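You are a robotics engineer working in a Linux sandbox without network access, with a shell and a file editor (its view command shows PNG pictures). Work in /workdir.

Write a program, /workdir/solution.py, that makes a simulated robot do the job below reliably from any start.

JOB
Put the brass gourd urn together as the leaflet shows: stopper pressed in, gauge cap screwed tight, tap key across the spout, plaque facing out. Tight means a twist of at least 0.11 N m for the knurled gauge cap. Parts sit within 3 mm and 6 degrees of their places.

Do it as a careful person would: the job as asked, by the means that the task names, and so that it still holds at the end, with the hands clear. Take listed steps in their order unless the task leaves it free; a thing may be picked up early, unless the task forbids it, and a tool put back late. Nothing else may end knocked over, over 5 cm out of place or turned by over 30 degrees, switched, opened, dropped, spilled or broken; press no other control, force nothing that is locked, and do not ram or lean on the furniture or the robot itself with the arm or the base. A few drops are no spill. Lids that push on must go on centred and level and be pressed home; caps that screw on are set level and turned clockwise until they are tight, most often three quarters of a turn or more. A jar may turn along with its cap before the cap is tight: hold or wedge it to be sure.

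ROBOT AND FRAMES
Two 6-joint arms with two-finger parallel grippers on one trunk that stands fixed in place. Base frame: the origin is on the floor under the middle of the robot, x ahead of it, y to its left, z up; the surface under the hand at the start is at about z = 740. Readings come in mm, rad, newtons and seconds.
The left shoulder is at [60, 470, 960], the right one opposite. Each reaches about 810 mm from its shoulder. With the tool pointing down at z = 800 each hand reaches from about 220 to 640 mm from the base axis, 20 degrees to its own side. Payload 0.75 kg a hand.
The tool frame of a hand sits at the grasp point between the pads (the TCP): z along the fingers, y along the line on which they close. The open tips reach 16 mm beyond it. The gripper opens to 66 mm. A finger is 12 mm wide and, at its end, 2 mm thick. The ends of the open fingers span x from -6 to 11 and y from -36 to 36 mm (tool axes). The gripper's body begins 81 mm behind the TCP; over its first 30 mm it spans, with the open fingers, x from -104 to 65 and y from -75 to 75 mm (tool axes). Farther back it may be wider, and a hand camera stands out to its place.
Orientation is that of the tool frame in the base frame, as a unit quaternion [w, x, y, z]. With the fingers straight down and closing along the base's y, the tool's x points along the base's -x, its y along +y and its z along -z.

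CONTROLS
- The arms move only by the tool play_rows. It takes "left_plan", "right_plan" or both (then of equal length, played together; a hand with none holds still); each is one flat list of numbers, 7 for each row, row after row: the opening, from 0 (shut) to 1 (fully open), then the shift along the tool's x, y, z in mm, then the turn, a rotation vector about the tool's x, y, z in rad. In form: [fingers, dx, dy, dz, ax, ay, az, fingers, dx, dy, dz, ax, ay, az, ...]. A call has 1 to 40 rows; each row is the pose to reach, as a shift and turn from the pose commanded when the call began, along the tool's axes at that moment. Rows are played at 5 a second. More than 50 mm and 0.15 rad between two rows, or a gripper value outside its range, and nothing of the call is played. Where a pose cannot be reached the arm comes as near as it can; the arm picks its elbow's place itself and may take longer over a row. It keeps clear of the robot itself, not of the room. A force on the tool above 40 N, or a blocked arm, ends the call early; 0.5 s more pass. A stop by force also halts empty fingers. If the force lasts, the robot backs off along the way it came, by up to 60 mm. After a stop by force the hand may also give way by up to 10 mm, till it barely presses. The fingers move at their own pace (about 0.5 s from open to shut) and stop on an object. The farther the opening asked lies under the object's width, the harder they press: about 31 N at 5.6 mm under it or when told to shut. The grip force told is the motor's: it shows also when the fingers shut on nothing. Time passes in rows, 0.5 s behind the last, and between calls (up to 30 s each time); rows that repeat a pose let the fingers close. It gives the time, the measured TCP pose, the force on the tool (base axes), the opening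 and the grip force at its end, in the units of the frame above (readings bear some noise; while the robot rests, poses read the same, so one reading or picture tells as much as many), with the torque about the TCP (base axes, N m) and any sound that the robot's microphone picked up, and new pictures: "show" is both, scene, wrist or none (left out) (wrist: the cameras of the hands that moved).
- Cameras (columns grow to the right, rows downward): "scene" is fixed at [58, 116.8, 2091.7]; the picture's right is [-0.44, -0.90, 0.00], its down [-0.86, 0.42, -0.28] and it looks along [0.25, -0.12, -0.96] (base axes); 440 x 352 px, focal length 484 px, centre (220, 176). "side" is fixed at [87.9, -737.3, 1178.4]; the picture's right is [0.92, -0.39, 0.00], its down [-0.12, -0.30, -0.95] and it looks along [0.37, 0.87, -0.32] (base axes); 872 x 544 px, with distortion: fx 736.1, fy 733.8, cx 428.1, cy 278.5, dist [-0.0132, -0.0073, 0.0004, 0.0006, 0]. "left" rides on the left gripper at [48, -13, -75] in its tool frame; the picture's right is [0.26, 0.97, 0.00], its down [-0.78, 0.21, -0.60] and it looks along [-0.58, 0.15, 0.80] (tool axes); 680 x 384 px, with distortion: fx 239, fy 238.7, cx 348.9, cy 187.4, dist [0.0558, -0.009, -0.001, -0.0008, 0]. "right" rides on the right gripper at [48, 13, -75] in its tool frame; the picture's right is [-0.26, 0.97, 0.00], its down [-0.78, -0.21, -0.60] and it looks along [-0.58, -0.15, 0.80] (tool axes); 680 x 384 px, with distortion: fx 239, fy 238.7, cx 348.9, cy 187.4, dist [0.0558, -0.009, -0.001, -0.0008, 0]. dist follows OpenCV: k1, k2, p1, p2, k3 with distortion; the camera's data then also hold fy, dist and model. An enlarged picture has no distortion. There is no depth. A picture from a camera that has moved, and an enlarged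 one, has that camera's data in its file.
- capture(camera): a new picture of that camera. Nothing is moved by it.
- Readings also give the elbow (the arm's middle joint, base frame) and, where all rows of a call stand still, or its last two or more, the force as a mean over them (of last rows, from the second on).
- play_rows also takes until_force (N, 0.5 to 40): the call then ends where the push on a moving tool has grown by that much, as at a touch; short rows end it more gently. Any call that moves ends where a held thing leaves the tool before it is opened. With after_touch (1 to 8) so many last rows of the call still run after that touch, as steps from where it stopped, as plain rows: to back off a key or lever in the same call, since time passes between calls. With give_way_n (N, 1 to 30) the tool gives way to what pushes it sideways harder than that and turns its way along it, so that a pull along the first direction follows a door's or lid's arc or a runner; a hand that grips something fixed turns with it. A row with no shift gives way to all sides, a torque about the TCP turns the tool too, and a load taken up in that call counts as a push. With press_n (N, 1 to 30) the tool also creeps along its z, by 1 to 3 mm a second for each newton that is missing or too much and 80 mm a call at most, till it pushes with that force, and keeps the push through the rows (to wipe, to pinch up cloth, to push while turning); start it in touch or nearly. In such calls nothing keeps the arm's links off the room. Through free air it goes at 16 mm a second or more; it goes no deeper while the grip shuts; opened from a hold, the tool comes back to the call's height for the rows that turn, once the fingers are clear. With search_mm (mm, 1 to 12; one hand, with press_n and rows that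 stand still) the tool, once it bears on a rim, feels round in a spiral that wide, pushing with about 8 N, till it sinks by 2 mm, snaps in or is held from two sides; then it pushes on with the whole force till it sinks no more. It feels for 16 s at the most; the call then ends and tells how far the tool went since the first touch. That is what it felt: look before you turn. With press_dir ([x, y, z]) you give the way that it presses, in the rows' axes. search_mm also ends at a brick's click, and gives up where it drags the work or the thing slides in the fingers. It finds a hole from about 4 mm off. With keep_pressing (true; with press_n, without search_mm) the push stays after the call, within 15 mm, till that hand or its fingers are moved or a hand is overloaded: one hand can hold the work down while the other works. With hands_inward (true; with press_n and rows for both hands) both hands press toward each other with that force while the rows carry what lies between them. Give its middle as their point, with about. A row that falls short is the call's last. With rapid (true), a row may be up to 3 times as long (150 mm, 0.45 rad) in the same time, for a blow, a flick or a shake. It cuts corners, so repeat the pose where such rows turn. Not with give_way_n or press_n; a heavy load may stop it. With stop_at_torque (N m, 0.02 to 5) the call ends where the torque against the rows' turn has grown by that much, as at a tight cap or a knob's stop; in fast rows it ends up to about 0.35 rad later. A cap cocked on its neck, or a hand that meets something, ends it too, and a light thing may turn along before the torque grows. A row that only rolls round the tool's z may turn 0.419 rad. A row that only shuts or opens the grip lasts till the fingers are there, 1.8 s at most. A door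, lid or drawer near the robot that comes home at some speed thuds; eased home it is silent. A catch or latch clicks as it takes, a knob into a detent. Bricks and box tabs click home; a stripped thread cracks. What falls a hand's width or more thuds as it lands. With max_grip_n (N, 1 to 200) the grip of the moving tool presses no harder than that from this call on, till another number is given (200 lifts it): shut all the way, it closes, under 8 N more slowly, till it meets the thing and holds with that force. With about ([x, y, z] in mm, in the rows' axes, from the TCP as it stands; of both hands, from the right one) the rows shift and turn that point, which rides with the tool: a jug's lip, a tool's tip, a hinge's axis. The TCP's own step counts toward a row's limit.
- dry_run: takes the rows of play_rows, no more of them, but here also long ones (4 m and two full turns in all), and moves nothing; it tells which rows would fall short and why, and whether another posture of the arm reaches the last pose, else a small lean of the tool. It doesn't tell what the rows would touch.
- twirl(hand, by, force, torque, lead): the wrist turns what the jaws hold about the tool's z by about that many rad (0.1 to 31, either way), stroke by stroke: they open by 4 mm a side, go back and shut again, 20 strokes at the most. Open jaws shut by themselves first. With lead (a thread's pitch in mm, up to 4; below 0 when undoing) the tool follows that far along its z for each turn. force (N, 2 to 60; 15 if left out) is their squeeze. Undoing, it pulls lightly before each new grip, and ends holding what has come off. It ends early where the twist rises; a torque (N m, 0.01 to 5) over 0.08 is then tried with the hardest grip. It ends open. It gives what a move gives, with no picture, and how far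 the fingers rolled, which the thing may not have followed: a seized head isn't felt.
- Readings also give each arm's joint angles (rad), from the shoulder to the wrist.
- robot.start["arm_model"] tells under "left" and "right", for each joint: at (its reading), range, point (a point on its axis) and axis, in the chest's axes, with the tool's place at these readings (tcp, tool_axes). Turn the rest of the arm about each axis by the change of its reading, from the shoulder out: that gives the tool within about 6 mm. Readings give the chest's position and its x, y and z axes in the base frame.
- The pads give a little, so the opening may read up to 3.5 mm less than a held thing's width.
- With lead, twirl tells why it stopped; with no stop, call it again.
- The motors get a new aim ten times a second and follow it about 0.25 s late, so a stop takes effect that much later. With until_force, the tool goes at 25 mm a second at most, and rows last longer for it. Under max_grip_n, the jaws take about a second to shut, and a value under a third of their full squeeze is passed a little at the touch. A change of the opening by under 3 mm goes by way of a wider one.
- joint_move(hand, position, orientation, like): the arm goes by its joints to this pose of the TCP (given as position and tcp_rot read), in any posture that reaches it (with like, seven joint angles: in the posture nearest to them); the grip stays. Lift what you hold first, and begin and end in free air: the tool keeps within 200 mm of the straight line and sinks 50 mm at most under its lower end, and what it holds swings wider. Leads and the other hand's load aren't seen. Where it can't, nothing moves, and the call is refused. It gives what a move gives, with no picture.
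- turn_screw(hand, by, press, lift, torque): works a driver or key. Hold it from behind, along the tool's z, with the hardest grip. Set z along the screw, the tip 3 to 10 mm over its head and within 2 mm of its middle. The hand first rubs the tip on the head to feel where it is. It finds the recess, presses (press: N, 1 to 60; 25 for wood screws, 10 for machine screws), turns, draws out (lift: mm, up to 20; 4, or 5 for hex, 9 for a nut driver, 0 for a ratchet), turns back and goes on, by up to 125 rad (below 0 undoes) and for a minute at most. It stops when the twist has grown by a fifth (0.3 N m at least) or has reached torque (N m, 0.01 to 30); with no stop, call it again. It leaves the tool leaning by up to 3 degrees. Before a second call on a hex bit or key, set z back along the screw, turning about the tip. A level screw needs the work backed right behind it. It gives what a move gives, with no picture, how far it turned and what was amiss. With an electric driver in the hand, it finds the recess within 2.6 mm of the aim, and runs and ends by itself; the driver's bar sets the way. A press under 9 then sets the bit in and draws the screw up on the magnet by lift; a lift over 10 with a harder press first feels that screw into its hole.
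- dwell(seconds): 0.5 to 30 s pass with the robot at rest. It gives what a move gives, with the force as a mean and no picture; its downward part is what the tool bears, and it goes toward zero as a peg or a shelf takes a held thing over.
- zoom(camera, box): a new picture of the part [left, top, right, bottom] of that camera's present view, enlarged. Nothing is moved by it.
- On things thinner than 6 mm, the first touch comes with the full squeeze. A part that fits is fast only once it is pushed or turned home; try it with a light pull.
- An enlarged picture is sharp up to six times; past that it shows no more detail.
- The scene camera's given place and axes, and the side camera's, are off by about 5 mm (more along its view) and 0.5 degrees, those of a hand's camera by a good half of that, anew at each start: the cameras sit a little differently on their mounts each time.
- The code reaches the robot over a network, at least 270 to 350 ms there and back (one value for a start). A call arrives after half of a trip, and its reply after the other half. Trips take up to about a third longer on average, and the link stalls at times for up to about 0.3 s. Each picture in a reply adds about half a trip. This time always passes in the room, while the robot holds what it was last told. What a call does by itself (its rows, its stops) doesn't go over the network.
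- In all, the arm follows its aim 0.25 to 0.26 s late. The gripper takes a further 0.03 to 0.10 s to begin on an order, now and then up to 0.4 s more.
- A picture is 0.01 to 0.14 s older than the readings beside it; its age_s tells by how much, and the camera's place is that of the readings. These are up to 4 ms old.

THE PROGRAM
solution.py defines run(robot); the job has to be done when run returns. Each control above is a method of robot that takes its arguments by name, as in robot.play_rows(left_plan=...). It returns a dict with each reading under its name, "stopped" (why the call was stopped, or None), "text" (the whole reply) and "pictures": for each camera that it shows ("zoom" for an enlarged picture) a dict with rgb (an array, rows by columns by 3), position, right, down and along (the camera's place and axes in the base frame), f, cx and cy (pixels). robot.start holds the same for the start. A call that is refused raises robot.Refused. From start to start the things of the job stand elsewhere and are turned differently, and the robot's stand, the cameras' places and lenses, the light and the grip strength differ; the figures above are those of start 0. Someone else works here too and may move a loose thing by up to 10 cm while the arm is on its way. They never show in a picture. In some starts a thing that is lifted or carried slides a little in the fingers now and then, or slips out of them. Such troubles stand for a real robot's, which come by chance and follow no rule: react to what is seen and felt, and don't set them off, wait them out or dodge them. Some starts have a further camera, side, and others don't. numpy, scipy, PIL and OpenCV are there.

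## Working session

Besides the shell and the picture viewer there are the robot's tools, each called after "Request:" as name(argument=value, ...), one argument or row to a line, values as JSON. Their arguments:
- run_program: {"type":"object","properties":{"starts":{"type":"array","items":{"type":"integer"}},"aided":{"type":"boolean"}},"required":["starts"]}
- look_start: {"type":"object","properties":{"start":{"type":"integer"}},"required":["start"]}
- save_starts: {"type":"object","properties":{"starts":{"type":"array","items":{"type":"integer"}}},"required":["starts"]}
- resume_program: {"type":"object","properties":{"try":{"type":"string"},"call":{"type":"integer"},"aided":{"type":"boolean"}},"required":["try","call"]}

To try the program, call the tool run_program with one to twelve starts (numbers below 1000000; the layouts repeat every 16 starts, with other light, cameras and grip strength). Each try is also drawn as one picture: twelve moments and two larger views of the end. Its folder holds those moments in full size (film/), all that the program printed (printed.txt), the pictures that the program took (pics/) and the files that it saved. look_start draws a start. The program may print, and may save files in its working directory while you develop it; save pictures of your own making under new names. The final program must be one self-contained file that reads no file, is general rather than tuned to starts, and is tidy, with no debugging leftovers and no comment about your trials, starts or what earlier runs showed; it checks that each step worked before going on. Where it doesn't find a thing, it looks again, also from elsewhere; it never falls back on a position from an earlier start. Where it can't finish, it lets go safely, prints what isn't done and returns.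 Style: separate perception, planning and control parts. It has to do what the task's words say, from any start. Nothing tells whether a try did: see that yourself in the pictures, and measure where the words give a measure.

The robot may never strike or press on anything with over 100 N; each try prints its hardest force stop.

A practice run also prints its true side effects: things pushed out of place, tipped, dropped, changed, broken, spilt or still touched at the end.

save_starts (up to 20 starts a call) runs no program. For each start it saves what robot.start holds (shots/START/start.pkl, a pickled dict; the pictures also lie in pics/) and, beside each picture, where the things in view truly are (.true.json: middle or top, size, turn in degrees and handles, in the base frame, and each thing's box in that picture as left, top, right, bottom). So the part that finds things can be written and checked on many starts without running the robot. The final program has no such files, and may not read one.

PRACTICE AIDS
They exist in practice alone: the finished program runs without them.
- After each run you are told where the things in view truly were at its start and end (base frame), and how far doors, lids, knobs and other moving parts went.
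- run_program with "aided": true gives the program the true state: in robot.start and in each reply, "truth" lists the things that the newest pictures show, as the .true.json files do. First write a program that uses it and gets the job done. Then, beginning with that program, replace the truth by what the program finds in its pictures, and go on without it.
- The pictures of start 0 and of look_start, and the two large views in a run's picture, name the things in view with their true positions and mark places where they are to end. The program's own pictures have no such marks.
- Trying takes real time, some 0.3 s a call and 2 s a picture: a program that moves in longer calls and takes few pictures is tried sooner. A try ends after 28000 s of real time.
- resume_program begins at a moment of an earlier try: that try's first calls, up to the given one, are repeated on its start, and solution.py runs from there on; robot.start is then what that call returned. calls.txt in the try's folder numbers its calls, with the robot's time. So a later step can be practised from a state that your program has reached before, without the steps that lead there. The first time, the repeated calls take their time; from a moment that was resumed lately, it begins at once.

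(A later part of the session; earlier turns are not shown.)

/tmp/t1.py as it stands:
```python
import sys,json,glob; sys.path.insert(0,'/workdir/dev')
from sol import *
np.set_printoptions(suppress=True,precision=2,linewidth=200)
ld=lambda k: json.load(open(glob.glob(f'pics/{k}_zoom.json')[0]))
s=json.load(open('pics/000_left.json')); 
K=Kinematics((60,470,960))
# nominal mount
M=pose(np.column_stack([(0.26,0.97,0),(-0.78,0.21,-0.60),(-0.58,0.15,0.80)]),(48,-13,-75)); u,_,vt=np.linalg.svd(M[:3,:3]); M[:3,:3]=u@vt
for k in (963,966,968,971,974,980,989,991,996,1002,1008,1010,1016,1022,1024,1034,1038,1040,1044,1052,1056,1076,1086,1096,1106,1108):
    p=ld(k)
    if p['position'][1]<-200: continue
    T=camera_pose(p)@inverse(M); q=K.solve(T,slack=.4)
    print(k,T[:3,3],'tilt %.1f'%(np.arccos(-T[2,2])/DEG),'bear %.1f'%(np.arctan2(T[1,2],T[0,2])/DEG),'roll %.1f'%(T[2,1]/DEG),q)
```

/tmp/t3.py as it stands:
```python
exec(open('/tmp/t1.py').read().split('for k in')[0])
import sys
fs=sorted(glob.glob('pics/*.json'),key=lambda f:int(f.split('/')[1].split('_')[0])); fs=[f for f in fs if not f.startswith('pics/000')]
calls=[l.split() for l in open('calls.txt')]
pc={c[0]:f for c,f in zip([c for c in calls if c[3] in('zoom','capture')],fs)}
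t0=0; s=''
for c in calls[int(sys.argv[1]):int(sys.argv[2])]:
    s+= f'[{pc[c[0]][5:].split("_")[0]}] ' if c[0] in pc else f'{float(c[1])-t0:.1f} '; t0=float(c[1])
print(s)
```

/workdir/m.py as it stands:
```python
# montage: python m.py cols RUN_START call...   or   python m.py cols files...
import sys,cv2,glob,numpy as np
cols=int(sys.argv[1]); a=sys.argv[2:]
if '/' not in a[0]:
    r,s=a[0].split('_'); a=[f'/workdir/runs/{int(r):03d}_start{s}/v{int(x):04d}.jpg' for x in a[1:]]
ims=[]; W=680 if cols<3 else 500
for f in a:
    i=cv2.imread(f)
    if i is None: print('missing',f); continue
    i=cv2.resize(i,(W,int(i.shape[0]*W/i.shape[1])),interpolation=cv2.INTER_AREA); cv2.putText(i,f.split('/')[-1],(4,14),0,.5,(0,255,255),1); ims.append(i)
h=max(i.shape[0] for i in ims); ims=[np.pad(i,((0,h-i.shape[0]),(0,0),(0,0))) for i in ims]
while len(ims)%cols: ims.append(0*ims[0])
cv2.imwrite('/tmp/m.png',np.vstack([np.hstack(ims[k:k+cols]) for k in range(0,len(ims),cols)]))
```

Request:
run_program(
  starts=[324,325,326,327],
)

```text
start 324: the program ran to its end; ended at 1374 s after 706 calls; force stops 0; side effects: none; picture: runs/057_start324/film.png
truly, at the start (base frame, mm): brass gourd urn middle [436.0, 19.0, 814.0], turned -90.0 degrees; riser stem middle [462.0, 178.0, 822.0], turned 3.0 degrees; herb basket middle [561.0, 230.0, 767.0], turned 95.0 degrees; spreader disc middle [336.0, 189.0, 748.0], turned -150.0 degrees; brass dome middle [583.0, -169.0, 792.0], turned 76.0 degrees; tap key middle [284.0, -75.0, 767.0], turned -90.0 degrees; sight tube middle [284.0, -175.0, 789.0], turned 90.0 degrees; red tea plaque middle [284.0, 110.0, 766.0], turned -90.0 degrees; brass stopper middle [429.0, -194.0, 759.0], turned -31.0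 degrees; knurled gauge cap middle [626.0, 10.0, 758.0], turned -47.0 degrees; yellow packet middle [324.0, 355.0, 749.0], turned -86.0 degrees; green packet middle [409.0, 355.0, 749.0], turned -90.0 degrees; blue packet middle [494.0, 355.0, 749.0], turned -94.0 degrees; orange tin middle [579.0, 360.0, 749.0], turned -90.0 degrees
truly, at the end (base frame, mm): brass gourd urn middle [386.0, 6.0, 814.0], turned -113.0 degrees; riser stem middle [414.0, 0.0, 852.0], turned -81.0 degrees; herb basket middle [414.0, 0.0, 882.0], turned -9.0 degrees; spreader disc middle [415.0, 0.0, 918.0], turned 167.0 degrees; brass dome middle [414.0, 1.0, 928.0], turned 122.0 degrees; tap key middle [324.0, 38.0, 807.0], turned -111.0 degrees; sight tube middle [377.0, -87.0, 835.0], turned -62.0 degrees; red tea plaque middle [376.0, 92.0, 774.0], turned -158.0 degrees; brass stopper middle [414.0, 1.0, 990.0], turned -106.0 degrees; knurled gauge cap middle [377.0, -88.0, 869.0], turned -30.0 degrees; yellow packet middle [324.0, 355.0, 749.0], turned -86.0 degrees; red gift box right front ear middle [339.0, 454.0, 741.0], turned to -0.0 degrees (shut 90.0, open 0.0); green packet middle [409.0, 355.0, 749.0], turned -90.0 degrees; red gift box inner wall middle [285.0, 580.0, 741.0], turned to -0.0 degrees (shut 90.0, open 0.0); red gift box wall top middle [313.0, 580.0, 741.0], turned to -0.0 degrees (shut 90.0, open 0.0); red gift box right side middle [434.0, 454.0, 741.0], turned to 0.0 degrees (shut 90.0, open 0.0)
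truly, parts that move: red gift box right front ear turns from 90 (shut) to 0 (open) degrees: -0 at the start, -0 to -0 on the way, -0 at the end; red gift box right side turns from 90 (shut) to 0 (open) degrees: 0 at the start, 0 to 0 on the way, 0 at the end; red gift box inner wall turns from 90 (shut) to 0 (open) degrees: -0 at the start, -0 to -0 on the way, -0 at the end; red gift box wall top turns from 90 (shut) to 0 (open) degrees: -0 at the start, -0 to -0 on the way, -0 at the end; red gift box right back ear turns from 90 (shut) to 0 (open) degrees: 0 at the start, 0 to 0 on the way, 0 at the end; red gift box right lid wing turns from 90 (shut) to 0 (open) degrees: 0 at the start, 0 to 0 on the way, 0 at the end; red gift box front wall turns from 90 (shut) to 0 (open) degrees: -0 at the start, -0 to -0 on the way, -0 at the end
The urn is put together.

start 325: the program ran to its end; ended at 1101 s after 636 calls; force stops 0; side effects: none; picture: runs/057_start325/film.png
truly, at the start (base frame, mm): brass gourd urn middle [500.0, -28.0, 814.0], turned -84.0 degrees; riser stem middle [624.0, 221.0, 822.0], turned 118.0 degrees; herb basket middle [462.0, 140.0, 767.0], turned 146.0 degrees; spreader disc middle [345.0, 182.0, 748.0], turned -67.0 degrees; brass dome middle [581.0, -217.0, 792.0], turned 178.0 degrees; tap key middle [334.0, -125.0, 767.0], turned -90.0 degrees; sight tube middle [334.0, -225.0, 789.0], turned 90.0 degrees; red tea plaque middle [334.0, 60.0, 766.0], turned -90.0 degrees; brass stopper middle [464.0, -235.0, 759.0], turned 148.0 degrees; knurled gauge cap middle [333.0, -15.0, 758.0], turned 30.0 degrees; yellow packet middle [374.0, 305.0, 749.0], turned -86.0 degrees; green packet middle [459.0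, 305.0, 749.0], turned -90.0 degrees; blue packet middle [544.0, 305.0, 749.0], turned -94.0 degrees; red gift box right front ear middle [389.0, 404.0, 741.0], turned to -0.0 degrees (shut 90.0, open 0.0)
truly, at the end (base frame, mm): brass gourd urn middle [499.0, -31.0, 814.0], turned -87.0 degrees; riser stem middle [527.0, -23.0, 852.0], turned 40.0 degrees; herb basket middle [527.0, -22.0, 882.0], turned 120.0 degrees; spreader disc middle [528.0, -22.0, 918.0], turned -153.0 degrees; brass dome middle [527.0, -23.0, 928.0], turned 120.0 degrees; tap key middle [429.0, -29.0, 807.0], turned -86.0 degrees; sight tube middle [533.0, -118.0, 835.0], turned -116.0 degrees; red tea plaque middle [452.0, 43.0, 774.0], turned -132.0 degrees; brass stopper middle [527.0, -23.0, 990.0], turned 123.0 degrees; knurled gauge cap middle [532.0, -119.0, 869.0], turned 64.0 degrees; red gift box right front ear middle [389.0, 404.0, 741.0], turned to -0.0 degrees (shut 90.0, open 0.0); red gift box inner wall middle [335.0, 530.0, 741.0], turned to -0.0 degrees (shut 90.0, open 0.0); red gift box wall top middle [363.0, 530.0, 741.0], turned to -0.0 degrees (shut 90.0, open 0.0); yellow packet middle [374.0, 305.0, 749.0], turned -86.0 degrees; red gift box front wall middle [391.0, 530.0, 741.0], turned to -0.0 degrees (shut 90.0, open 0.0); red gift box right side middle [484.0, 404.0, 741.0], turned to 0.0 degrees (shut 90.0, open 0.0)
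truly, parts that move: red gift box right front ear turns from 90 (shut) to 0 (open) degrees: -0 at the start, -0 to -0 on the way, -0 at the end; red gift box inner wall turns from 90 (shut) to 0 (open) degrees: -0 at the start, -0 to -0 on the way, -0 at the end; red gift box wall top turns from 90 (shut) to 0 (open) degrees: -0 at the start, -0 to -0 on the way, -0 at the end; red gift box front wall turns from 90 (shut) to 0 (open) degrees: -0 at the start, -0 to -0 on the way, -0 at the end; red gift box right side turns from 90 (shut) to 0 (open) degrees: 0 at the start, 0 to 0 on the way, 0 at the end; red gift box right back ear turns from 90 (shut) to 0 (open) degrees: 0 at the start, 0 to 0 on the way, 0 at the end; red gift box right lid wing turns from 90 (shut) to 0 (open) degrees: 0 at the start, 0 to 0 on the way, 0 at the end
The urn is put together.

start 326: the program ran to its end; ended at 1442 s after 825 calls; force stops 0; side effects: none; picture: runs/057_start326/film.png
truly, at the start (base frame, mm): brass gourd urn middle [482.0, 36.0, 814.0], turned -74.0 degrees; riser stem middle [539.0, 246.0, 822.0], turned 163.0 degrees; herb basket middle [450.0, 274.0, 767.0], turned -3.0 degrees; spreader disc middle [347.0, 257.0, 748.0], turned 178.0 degrees; brass dome middle [614.0, -176.0, 792.0], turned 166.0 degrees; tap key middle [334.0, -75.0, 767.0], turned -90.0 degrees; sight tube middle [334.0, -175.0, 789.0], turned 90.0 degrees; red tea plaque middle [334.0, 110.0, 766.0], turned -90.0 degrees; brass stopper middle [492.0, -139.0, 759.0], turned 32.0 degrees; knurled gauge cap middle [463.0, -213.0, 758.0], turned 138.0 degrees; yellow packet middle [374.0, 355.0, 749.0], turned -86.0 degrees; green packet middle [459.0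, 355.0, 749.0], turned -90.0 degrees; blue packet middle [544.0, 355.0, 749.0], turned -94.0 degrees; red gift box right front ear middle [389.0, 454.0, 741.0], turned to -0.0 degrees (shut 90.0, open 0.0); red gift box right side middle [484.0, 454.0, 741.0], turned to 0.0 degrees (shut 90.0, open 0.0); orange tin middle [629.0, 360.0, 749.0], turned -90.0 degrees
truly, at the end (base frame, mm): brass gourd urn middle [477.0, 31.0, 814.0], turned -147.0 degrees; riser stem middle [498.0, 11.0, 852.0], turned 27.0 degrees; herb basket middle [498.0, 11.0, 882.0], turned -150.0 degrees; spreader disc middle [498.0, 12.0, 918.0], turned 41.0 degrees; brass dome middle [497.0, 11.0, 928.0], turned 81.0 degrees; tap key middle [444.0, 92.0, 807.0], turned -147.0 degrees; sight tube middle [417.0, -42.0, 835.0], turned 151.0 degrees; red tea plaque middle [519.0, 107.0, 774.0], turned 168.0 degrees; brass stopper middle [497.0, 11.0, 990.0], turned 9.0 degrees; knurled gauge cap middle [416.0, -42.0, 869.0], turned 39.0 degrees; yellow packet middle [374.0, 355.0, 749.0], turned -86.0 degrees; red gift box right front ear middle [389.0, 454.0, 741.0], turned to -0.0 degrees (shut 90.0, open 0.0); red gift box inner wall middle [335.0, 580.0, 741.0], turned to -0.0 degrees (shut 90.0, open 0.0); red gift box wall top middle [362.0, 580.0, 741.0], turned to -0.0 degrees (shut 90.0, open 0.0); green packet middle [459.0, 355.0, 749.0], turned -90.0 degrees; red gift box front wall middle [390.0, 580.0, 741.0], turned to -0.0 degrees (shut 90.0, open 0.0)
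truly, parts that move: red gift box right front ear turns from 90 (shut) to 0 (open) degrees: -0 at the start, -0 to -0 on the way, -0 at the end; red gift box right side turns from 90 (shut) to 0 (open) degrees: 0 at the start, 0 to 0 on the way, 0 at the end; red gift box inner wall turns from 90 (shut) to 0 (open) degrees: -0 at the start, -0 to -0 on the way, -0 at the end; red gift box wall top turns from 90 (shut) to 0 (open) degrees: -0 at the start, -0 to -0 on the way, -0 at the end; red gift box front wall turns from 90 (shut) to 0 (open) degrees: -0 at the start, -0 to -0 on the way, -0 at the end; red gift box right back ear turns from 90 (shut) to 0 (open) degrees: 0 at the start, 0 to 0 on the way, 0 at the end
Setback: stopped in row 8 (right hand): the held thing left the tool; the commanded pose is now the measured one
Setback: stopped in row 9 (right hand): the held thing left the tool; the commanded pose is now the measured one
Setback: stopped in row 10 (right hand): the held thing left the tool; the commanded pose is now the measured one
The urn is put together.

start 327: the program ran to its end; ended at 1244 s after 692 calls; force stops 0; side effects: none; picture: runs/057_start327/film.png
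truly, at the start (base frame, mm): brass gourd urn middle [526.0, -9.0, 814.0], turned -96.0 degrees; riser stem middle [573.0, 168.0, 822.0], turned -2.0 degrees; herb basket middle [462.0, 191.0, 767.0], turned -115.0 degrees; spreader disc middle [324.0, -17.0, 748.0], turned 169.0 degrees; brass dome middle [603.0, -210.0, 792.0], turned 119.0 degrees; tap key middle [334.0, -125.0, 767.0], turned -90.0 degrees; sight tube middle [334.0, -225.0, 789.0], turned 90.0 degrees; red tea plaque middle [334.0, 60.0, 766.0], turned -90.0 degrees; brass stopper middle [424.0, -182.0, 759.0], turned 65.0 degrees; knurled gauge cap middle [405.0, -242.0, 758.0], turned -121.0 degrees; yellow packet middle [374.0, 305.0, 749.0], turned -86.0 degrees; green packet middle [459.0, 305.0, 749.0], turned -90.0 degrees; blue packet middle [544.0, 305.0, 749.0], turned -94.0 degrees; red gift box right front ear middle [389.0, 404.0, 741.0], turned to -0.0 degrees (shut 90.0, open 0.0); red gift box right side middle [484.0, 404.0, 741.0], turned to 0.0 degrees (shut 90.0, open 0.0); orange tin middle [629.0, 310.0, 749.0], turned -90.0 degrees
truly, at the end (base frame, mm): brass gourd urn middle [524.0, -18.0, 814.0], turned -106.0 degrees; riser stem middle [554.0, -19.0, 852.0], turned -83.0 degrees; herb basket middle [554.0, -19.0, 882.0], turned -177.0 degrees; spreader disc middle [554.0, -19.0, 918.0], turned -178.0 degrees; brass dome middle [554.0, -19.0, 928.0], turned 52.0 degrees; tap key middle [460.0, 7.0, 807.0], turned -106.0 degrees; sight tube middle [528.0, -112.0, 835.0], turned -94.0 degrees; red tea plaque middle [505.0, 68.0, 774.0], turned -150.0 degrees; brass stopper middle [554.0, -19.0, 990.0], turned 20.0 degrees; knurled gauge cap middle [527.0,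 -112.0, 869.0], turned -38.0 degrees; red gift box right front ear middle [389.0, 404.0, 741.0], turned to -0.0 degrees (shut 90.0, open 0.0); red gift box inner wall middle [335.0, 530.0, 741.0], turned to -0.0 degrees (shut 90.0, open 0.0); red gift box wall top middle [363.0, 530.0, 741.0], turned to -0.0 degrees (shut 90.0, open 0.0); yellow packet middle [374.0, 305.0, 749.0], turned -86.0 degrees; red gift box front wall middle [391.0, 530.0, 741.0], turned to -0.0 degrees (shut 90.0, open 0.0); red gift box right side middle [484.0, 404.0, 741.0], turned to 0.0 degrees (shut 90.0, open 0.0)
truly, parts that move: red gift box right front ear turns from 90 (shut) to 0 (open) degrees: -0 at the start, -0 to -0 on the way, -0 at the end; red gift box right side turns from 90 (shut) to 0 (open) degrees: 0 at the start, 0 to 0 on the way, 0 at the end; red gift box inner wall turns from 90 (shut) to 0 (open) degrees: -0 at the start, -0 to -0 on the way, -0 at the end; red gift box wall top turns from 90 (shut) to 0 (open) degrees: -0 at the start, -0 to -0 on the way, -0 at the end; red gift box front wall turns from 90 (shut) to 0 (open) degrees: -0 at the start, -0 to -0 on the way, -0 at the end; red gift box right back ear turns from 90 (shut) to 0 (open) degrees: 0 at the start, 0 to 0 on the way, 0 at the end
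Setback: stopped in row 11 (right hand): the held thing left the tool; the commanded pose is now the measured one
The urn is put together.
```

```bash
cd /workdir; cat chk.py; python chk.py <<'E'
324 brass gourd urn middle [386.0, 6.0, 814.0], turned -113.0 degrees; riser stem middle [414.0, 0.0, 852.0], turned -81.0 degrees; herb basket middle [414.0, 0.0, 882.0], turned -9.0 degrees; spreader disc middle [415.0, 0.0, 918.0], turned 167.0 degrees; brass dome middle [414.0, 1.0, 928.0], turned 122.0 degrees; tap key middle [324.0, 38.0, 807.0], turned -111.0 degrees; sight tube middle [377.0, -87.0, 835.0], turned -62.0 degrees; red tea plaque middle [376.0, 92.0, 774.0], turned -158.0 degrees; brass stopper middle [414.0, 1.0, 990.0], turned -106.0 degrees; knurled gauge cap middle [377.0, -88.0, 869.0], turned -30.0 degrees
325 brass gourd urn middle [499.0, -31.0, 814.0], turned -87.0 degrees; riser stem middle [527.0, -23.0, 852.0], turned 40.0 degrees; herb basket middle [527.0, -22.0, 882.0], turned 120.0 degrees; spreader disc middle [528.0, -22.0, 918.0], turned -153.0 degrees; brass dome middle [527.0, -23.0, 928.0], turned 120.0 degrees; tap key middle [429.0, -29.0, 807.0], turned -86.0 degrees; sight tube middle [533.0, -118.0, 835.0], turned -116.0 degrees; red tea plaque middle [452.0, 43.0, 774.0], turned -132.0 degrees; brass stopper middle [527.0, -23.0, 990.0], turned 123.0 degrees; knurled gauge cap middle [532.0, -119.0, 869.0], turned 64.0 degrees
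326 brass gourd urn middle [477.0, 31.0, 814.0], turned -147.0 degrees; riser stem middle [498.0, 11.0, 852.0], turned 27.0 degrees; herb basket middle [498.0, 11.0, 882.0], turned -150.0 degrees; spreader disc middle [498.0, 12.0, 918.0], turned 41.0 degrees; brass dome middle [497.0, 11.0, 928.0], turned 81.0 degrees; tap key middle [444.0, 92.0, 807.0], turned -147.0 degrees; sight tube middle [417.0, -42.0, 835.0], turned 151.0 degrees; red tea plaque middle [519.0, 107.0, 774.0], turned 168.0 degrees; brass stopper middle [497.0, 11.0, 990.0], turned 9.0 degrees; knurled gauge cap middle [416.0, -42.0, 869.0], turned 39.0 degrees
327 brass gourd urn middle [524.0, -18.0, 814.0], turned -106.0 degrees; riser stem middle [554.0, -19.0, 852.0], turned -83.0 degrees; herb basket middle [554.0, -19.0, 882.0], turned -177.0 degrees; spreader disc middle [554.0, -19.0, 918.0], turned -178.0 degrees; brass dome middle [554.0, -19.0, 928.0], turned 52.0 degrees; tap key middle [460.0, 7.0, 807.0], turned -106.0 degrees; sight tube middle [528.0, -112.0, 835.0], turned -94.0 degrees; red tea plaque middle [505.0, 68.0, 774.0], turned -150.0 degrees; brass stopper middle [554.0, -19.0, 990.0], turned 20.0 degrees; knurled gauge cap middle [527.0, -112.0, 869.0], turned -38.0 degrees
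E
```

```text
"""usage: python chk.py name urn(x y yaw) stem(x y z) basket disc dome key(x y z yaw) tube plaque(x y z yaw) stopper cap"""
import sys,re,numpy as np
def chk(name,text):
    d={m[0].split()[-1]:(np.array([float(v) for v in m[1:4]]),float(m[4])) for m in re.findall(r'([a-z ]+) middle \[([-\d.]+), ([-\d.]+), ([-\d.]+)\], turned ([-\d.]+)',text)}
    u,yaw=d['urn']; a=np.radians(yaw); R=np.array([[np.cos(a),-np.sin(a)],[np.sin(a),np.cos(a)]])
    ax=u[:2]-R@[6.5,-28.5]
    want=dict(stem=(0,0,852),basket=(0,0,882),disc=(0,0,918),dome=(0,0,928),stopper=(0,0,990),key=(0,-98.5,807),tube=(96.5,0,835),cap=(96.5,0,869),plaque=(-70.9,-70.9,774))
    out=[]
    for k,w in want.items():
        if k not in d: out.append(f'{k}:?'); continue
        p,y=d[k]; e=np.linalg.norm(R.T@(p[:2]-ax)-w[:2]); s=f'{k}:{e:.1f}/{p[2]-w[2]:+.0f}'
        if k=='key': s+=f'/{(y-yaw+90)%180-90:+.0f}deg'
        if k=='plaque': s+=f'/{(y-yaw+45+180)%360-180:+.0f}deg'
        out.append(s)
    print(name,' '.join(out))
for line in sys.stdin:
    if line.strip(): chk(*line.split(' ',1))
324 stem:1.1/+0 basket:1.1/+0 disc:0.9/+0 dome:0.8/+0 stopper:0.8/+0 key:1.3/+0/+2deg tube:1.0/+0 cap:0.1/+0 plaque:2.2/+0/+0deg
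325 stem:0.1/+0 basket:1.0/+0 disc:1.3/+0 dome:0.1/+0 stopper:0.1/+0 key:0.9/+0/+1deg tube:1.6/+0 cap:0.4/+0 plaque:1.2/+0/+0deg
326 stem:0.4/+0 basket:0.4/+0 disc:1.4/+0 dome:1.0/+0 stopper:1.0/+0 key:1.3/+0/+0deg tube:0.1/+0 cap:1.0/+0 plaque:1.7/+0/+0deg
327 stem:1.0/+0 basket:1.0/+0 disc:1.0/+0 dome:1.0/+0 stopper:1.0/+0 key:1.6/+0/+0deg tube:1.5/+0 cap:0.6/+0 plaque:0.4/+0/+1deg
```

View /workdir/runs/057_start326/film.png

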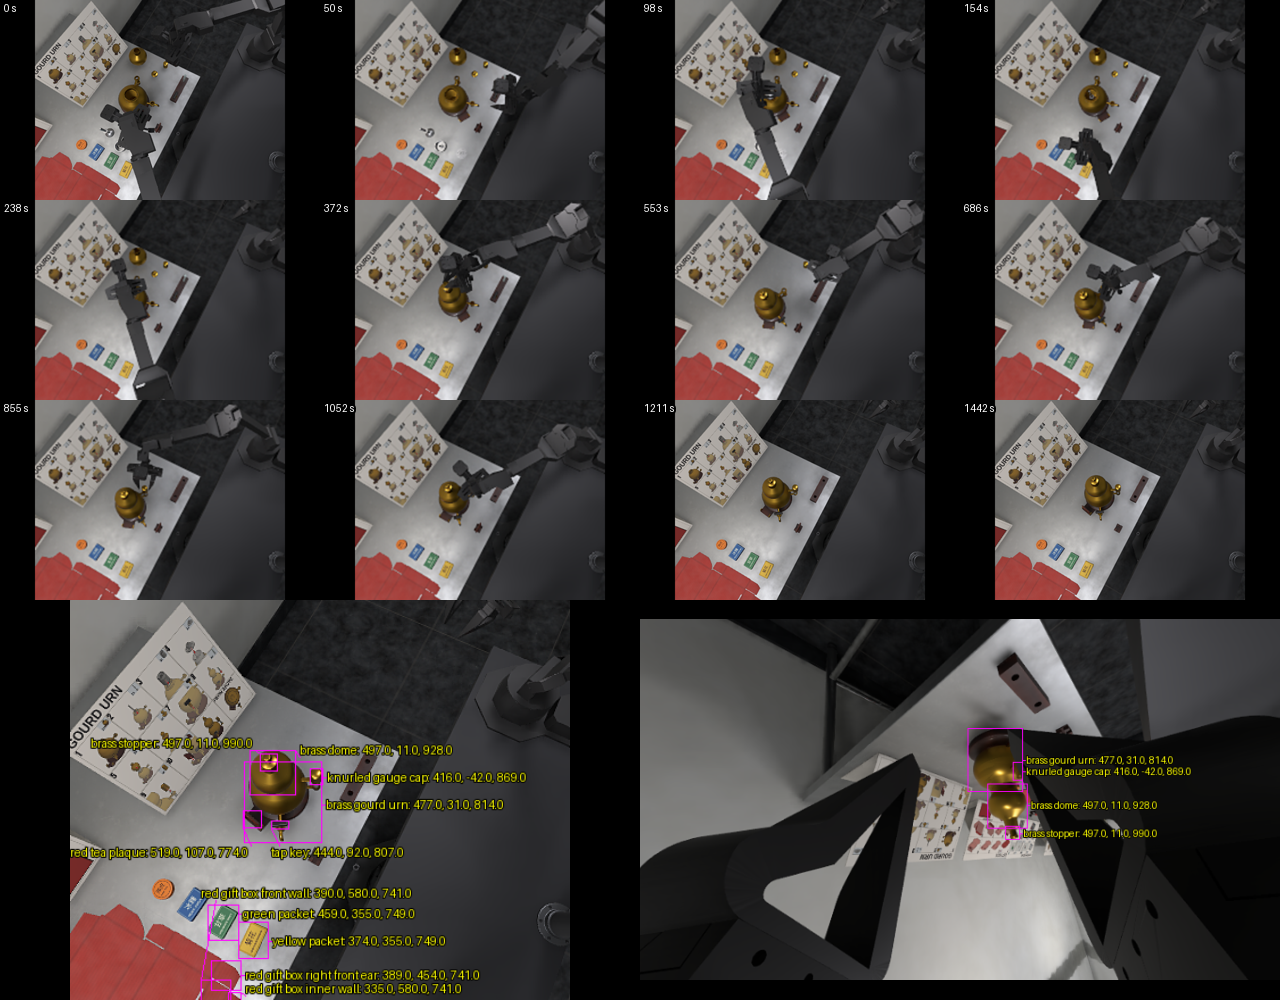

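```bash
cd /workdir/runs/057_start326; for c in $(grep dwell calls.txt | awk '{print $1}' | awk 'NR%2'); do echo "== $c: $(python /tmp/t3.py $((c-14)) $((c+8)))"; done; grep dwell calls.txt | tr '\n' ' '; cd ../057_start327;  for c in $(grep dwell calls.txt | awk '{print $1}' | awk 'NR%2'); do echo "== $c: $(python /tmp/t3.py $((c-14)) $((c+8)))"; done
```

```text
== 570: [613] 5.9 [615] 2.2 1.7 1.2 1.7 2.8 2.8 3.5 3.0 2.9 2.3 1.4 1.5 1.6 2.1 5.5 1.0 [632] [633] [634] 
== 607: 1020.1 1.3 [652] 2.9 [654] 1.7 1.6 2.9 2.8 2.9 2.8 2.9 2.6 1.4 1.4 1.7 2.0 2.1 5.1 1.1 [671] [672] 
== 662: [706] [707] [708] 6.4 [711] 1.7 1.7 2.8 2.9 2.9 2.8 2.8 3.1 1.5 1.4 1.7 2.0 5.1 1.1 [726] [727] [728] 
570 986.2 s dwell 571 987.7 s dwell 607 1046.6 s dwell 608 1048.0 s dwell 662 1141.7 s dwell 663 1143.1 s dwell == 417: 616.4 3.5 [453] [454] 2.1 [456] 2.8 [458] 2.1 1.9 [462] [463] 3.5 1.4 1.5 1.7 2.1 2.2 4.1 1.1 [472] [473] 
```

```bash
cd /workdir; python m.py 3 $(for n in 613 615 632 652 654 671 708 711 726; do ls runs/057_start326/pics/${n}_*.png; done | tr '\n' ' '); grep -h -B3 -A8 "^ *[0-9]* *tow plan" runs/0{42_start22,46_start216,54_start228,54_start217,54_start220}/log.txt | grep -E "tow|STOP|above" | cut -c1-140
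```

```text
 311 tow plan turn -15 to [510.1 58.5] -90 59
 311 tow left q0.98 tilt42 turn0
 342  above leaflet.80 urn.75 rack.98 stand.69 cap.90 key.64 tube.71 plaque.85 Shape.71
 304 tow plan turn 15 to [482.6 -19.3] -66 109
 304 tow right q1.00 tilt56 turn0
 280 tow plan turn -60 to [420.5 5.3] -151 109
 280 tow right q0.99 tilt28 turn0
 270 tow plan turn 30 to [507. 76.4] -143 59
 270 tow left q0.98 tilt56 turn0
 312  above rack.81 stand.82 leaflet.78! cap.84 Shape.73
```

View /tmp/m.png

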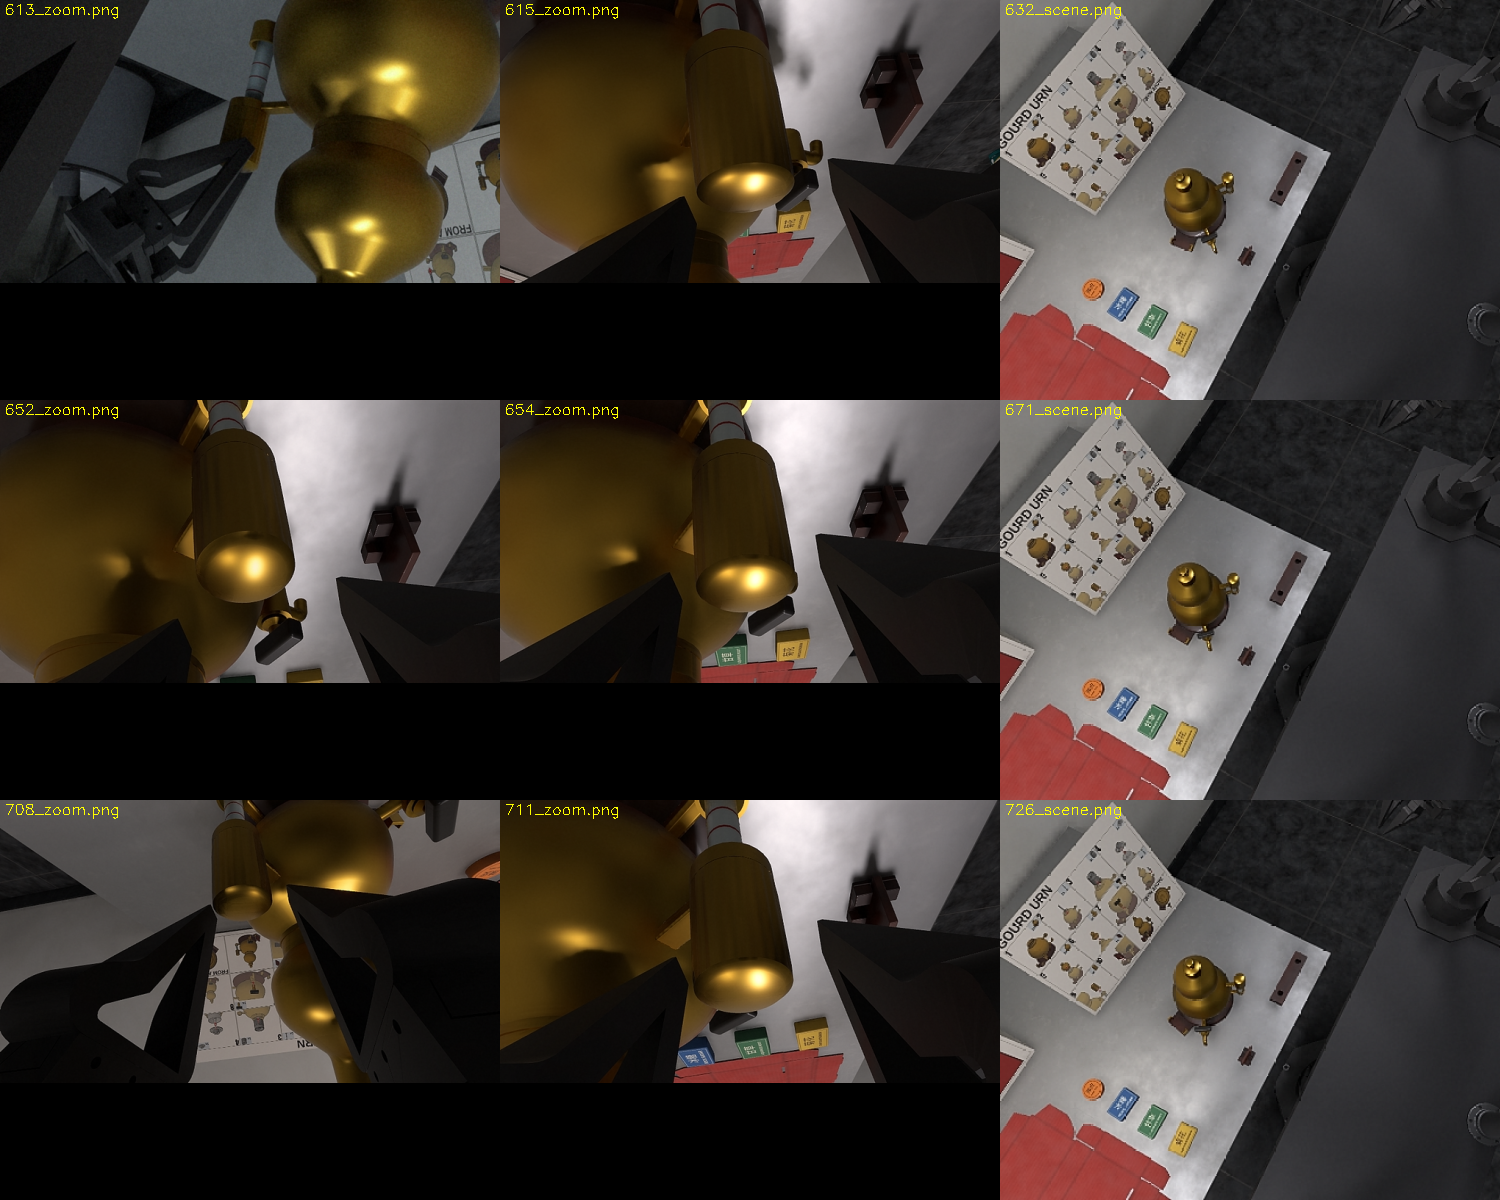

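```bash
cd /workdir/runs/057_start326; python /tmp/t3.py 440 790; cd /workdir; for r in 054_start217 054_start220 054_start223 054_start228 046_start216 046_start218 046_start219 046_start221; do echo $r $(grep -h "wring" runs/$r/log.txt | awk '{printf "%s/%s/%s ",$3,$4,$5}' | cut -c1-400); done
```

```text
660.9 1.2 [492] 1.9 [494] [495] [496] 1.7 1.2 1.3 1.4 1.5 1.2 1.3 [504] 1.8 1.3 1.2 [508] 2.2 2.4 [512] [513] 6.1 [515] [516] 2.2 [518] 2.9 [520] 1.8 1.7 5.8 5.9 1.6 7.1 [528] 1.8 1.3 1.6 5.7 5.8 1.7 6.6 [536] 1.9 1.2 1.7 5.8 5.9 1.6 6.7 [545] 2.1 1.2 1.3 1.6 5.9 5.8 1.7 6.8 [554] 2.1 1.2 1.3 1.2 1.3 1.6 5.9 5.8 1.7 6.8 [566] 2.0 1.3 1.6 5.9 5.8 1.7 6.8 [575] 2.2 1.7 5.8 5.9 1.7 6.8 [582] 2.1 1.3 1.6 5.9 5.6 1.7 6.8 [591] 1.9 1.3 1.2 1.6 5.9 5.9 1.6 6.7 [600] 2.1 1.2 1.3 1.2 1.7 2.8 2.9 3.4 3.3 1.6 [612] [613] 5.9 [615] 2.2 1.7 1.2 1.7 2.8 2.8 3.5 3.0 2.9 2.3 1.4 1.5 1.6 2.1 5.5 1.0 [632] [633] [634] [635] [636] [637] [638] [639] [640] [641] [642] [643] 4.2 4.9 [646] [647] 2.3 2.1 1.2 1.3 [652] 2.9 [654] 1.7 1.6 2.9 2.8 2.9 2.8 2.9 2.6 1.4 1.4 1.7 2.0 2.1 5.1 1.1 [671] [672] [673] [674] [675] [676] [677] [678] [679] [680] [681] [682] 4.0 4.9 [685] [686] 2.0 1.9 1.2 1.3 1.2 [692] 1.9 2.3 [695] 1.7 1.3 1.2 1.7 2.8 2.8 2.9 2.8 3.1 1.6 [706] [707] [708] 6.4 [711] 1.7 1.7 2.8 2.9 2.9 2.8 2.8 3.1 1.5 1.4 1.7 2.0 5.1 1.1 [726] [727] [728] [729] [730] [731] [732] [733] [734] [735] [736] [737] 5.8 6.2 [740] [741] 2.3 1.2 [744] 5.9 [746] 1.6 1.3 1.6 1.9 1.5 1.5 1.4 1.5 2.2 1.7 5.0 6.3 1.0 [760] [761] [762] [763] [764] [765] [766] [767] [768] [769] [770] [771] 6.4 4.7 [774] [775] 2.1 [777] 2.5 [779] 1.8 1.2 1.6 2.9 2.8 2.9 2.8 2.9 1.6 [789] [790] 6.3 [792] 1.7 1.7 2.8 2.9 1.6 [798] [799] 3.2 [802] 1.8 1.7 2.8 2.9 3.3 2.9 2.8 2.9 1.6 [812] [813] 2.5 [815] [816] 2.2 5.1 1.1 5.4 [821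] [822] 2.0 1.2 1.3 1.2 [827] 2.7 [829] 1.7 1.2 1.7 2.4 [834] [835] 10.1 3.2 [839] [840] 2.2 1.3 [843] [844] 1.6 1.4 1.5 [848] 1.9 1.4 
054_start217 0/-120/h4.6 2/-120/h4.3 4/-120/h4.2 16/-120/h3.9 6/-120/h3.4 8/-120/h3.0 17/-120/h2.6 1/-120/h2.1 7/-120/h1.7 32/-40/h1.3 39/-80/h0.9 32/-40/h0.6
054_start220 -5/-70/h4.3 3/-70/h4.7 9/-70/h4.5 9/-70/h4.3 16/-70/h4.1 4/-70/h3.8 3/-70/h3.5 -4/-70/h3.3 -0/-70/h3.0 13/-70/h2.8 8/-70/h2.5 1/-70/h2.2 4/-70/h2.0 1/-70/h1.7 2/-70/h1.4 35/-70/h1.1 40/-70/h0.3 47/-70/h0.2
054_start223 2/-90/h3.8 -13/-90/h4.0 3/-90/h3.9 13/-90/h3.6 2/-90/h3.3 10/-90/h3.0 2/-90/h2.8 -6/-90/h2.5 1/-90/h2.2 0/-90/h1.9 0/-90/h1.5 4/-90/h1.2 27/-90/h0.9 39/-100/h0.1 34/-100/h-0.0 24/-60/h0.1
054_start228 14/-120/h4.5 13/-120/h4.2 2/-120/h3.9 4/-120/h3.5 17/-120/h3.1 -0/-120/h2.6 -2/-120/h2.2 19/-120/h1.7 10/-120/h1.4 41/-100/h0.9 29/-80/h0.6 33/-80/h0.5
046_start216 -6/-80/h4.9 1/-80/h5.0 8/-80/h4.7 8/-80/h4.5 14/-80/h4.1 6/-80/h3.9 9/-80/h3.5 3/-80/h3.2 8/-80/h2.8 1/-80/h2.5 10/-80/h2.2 2/-80/h1.8 11/-80/h1.5 23/-80/h1.2 23/-80/h0.7 43/-40/h0.6
046_start218 6/-120/h4.8 4/-120/h4.5 7/-120/h4.4 10/-120/h4.1 11/-120/h3.7 12/-120/h3.3 9/-120/h2.8 8/-120/h2.3 5/-120/h1.9 34/-40/h1.5 43/-40/h0.5 37/-60/h0.4 47/-40/h0.4
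046_start219 8/-120/h4.3 11/-120/h4.1 8/-120/h4.0 8/-120/h3.8 9/-120/h3.5 1/-120/h3.1 -1/-120/h2.8 8/-120/h2.4 22/-120/h2.0 32/-60/h0.7 53/-60/h0.6 44/-60/h0.4
046_start221 7/-120/h3.7 3/-120/h4.4 15/-120/h4.2 7/-120/h3.9 1/-120/h3.6 6/-120/h3.2 3/-120/h2.8 4/-120/h2.3 11/-120/h1.8 42/-60/h1.4 59/-60/h0.5 43/-120/h0.2 49/-60/h0.3 46/-100/h0.3
```

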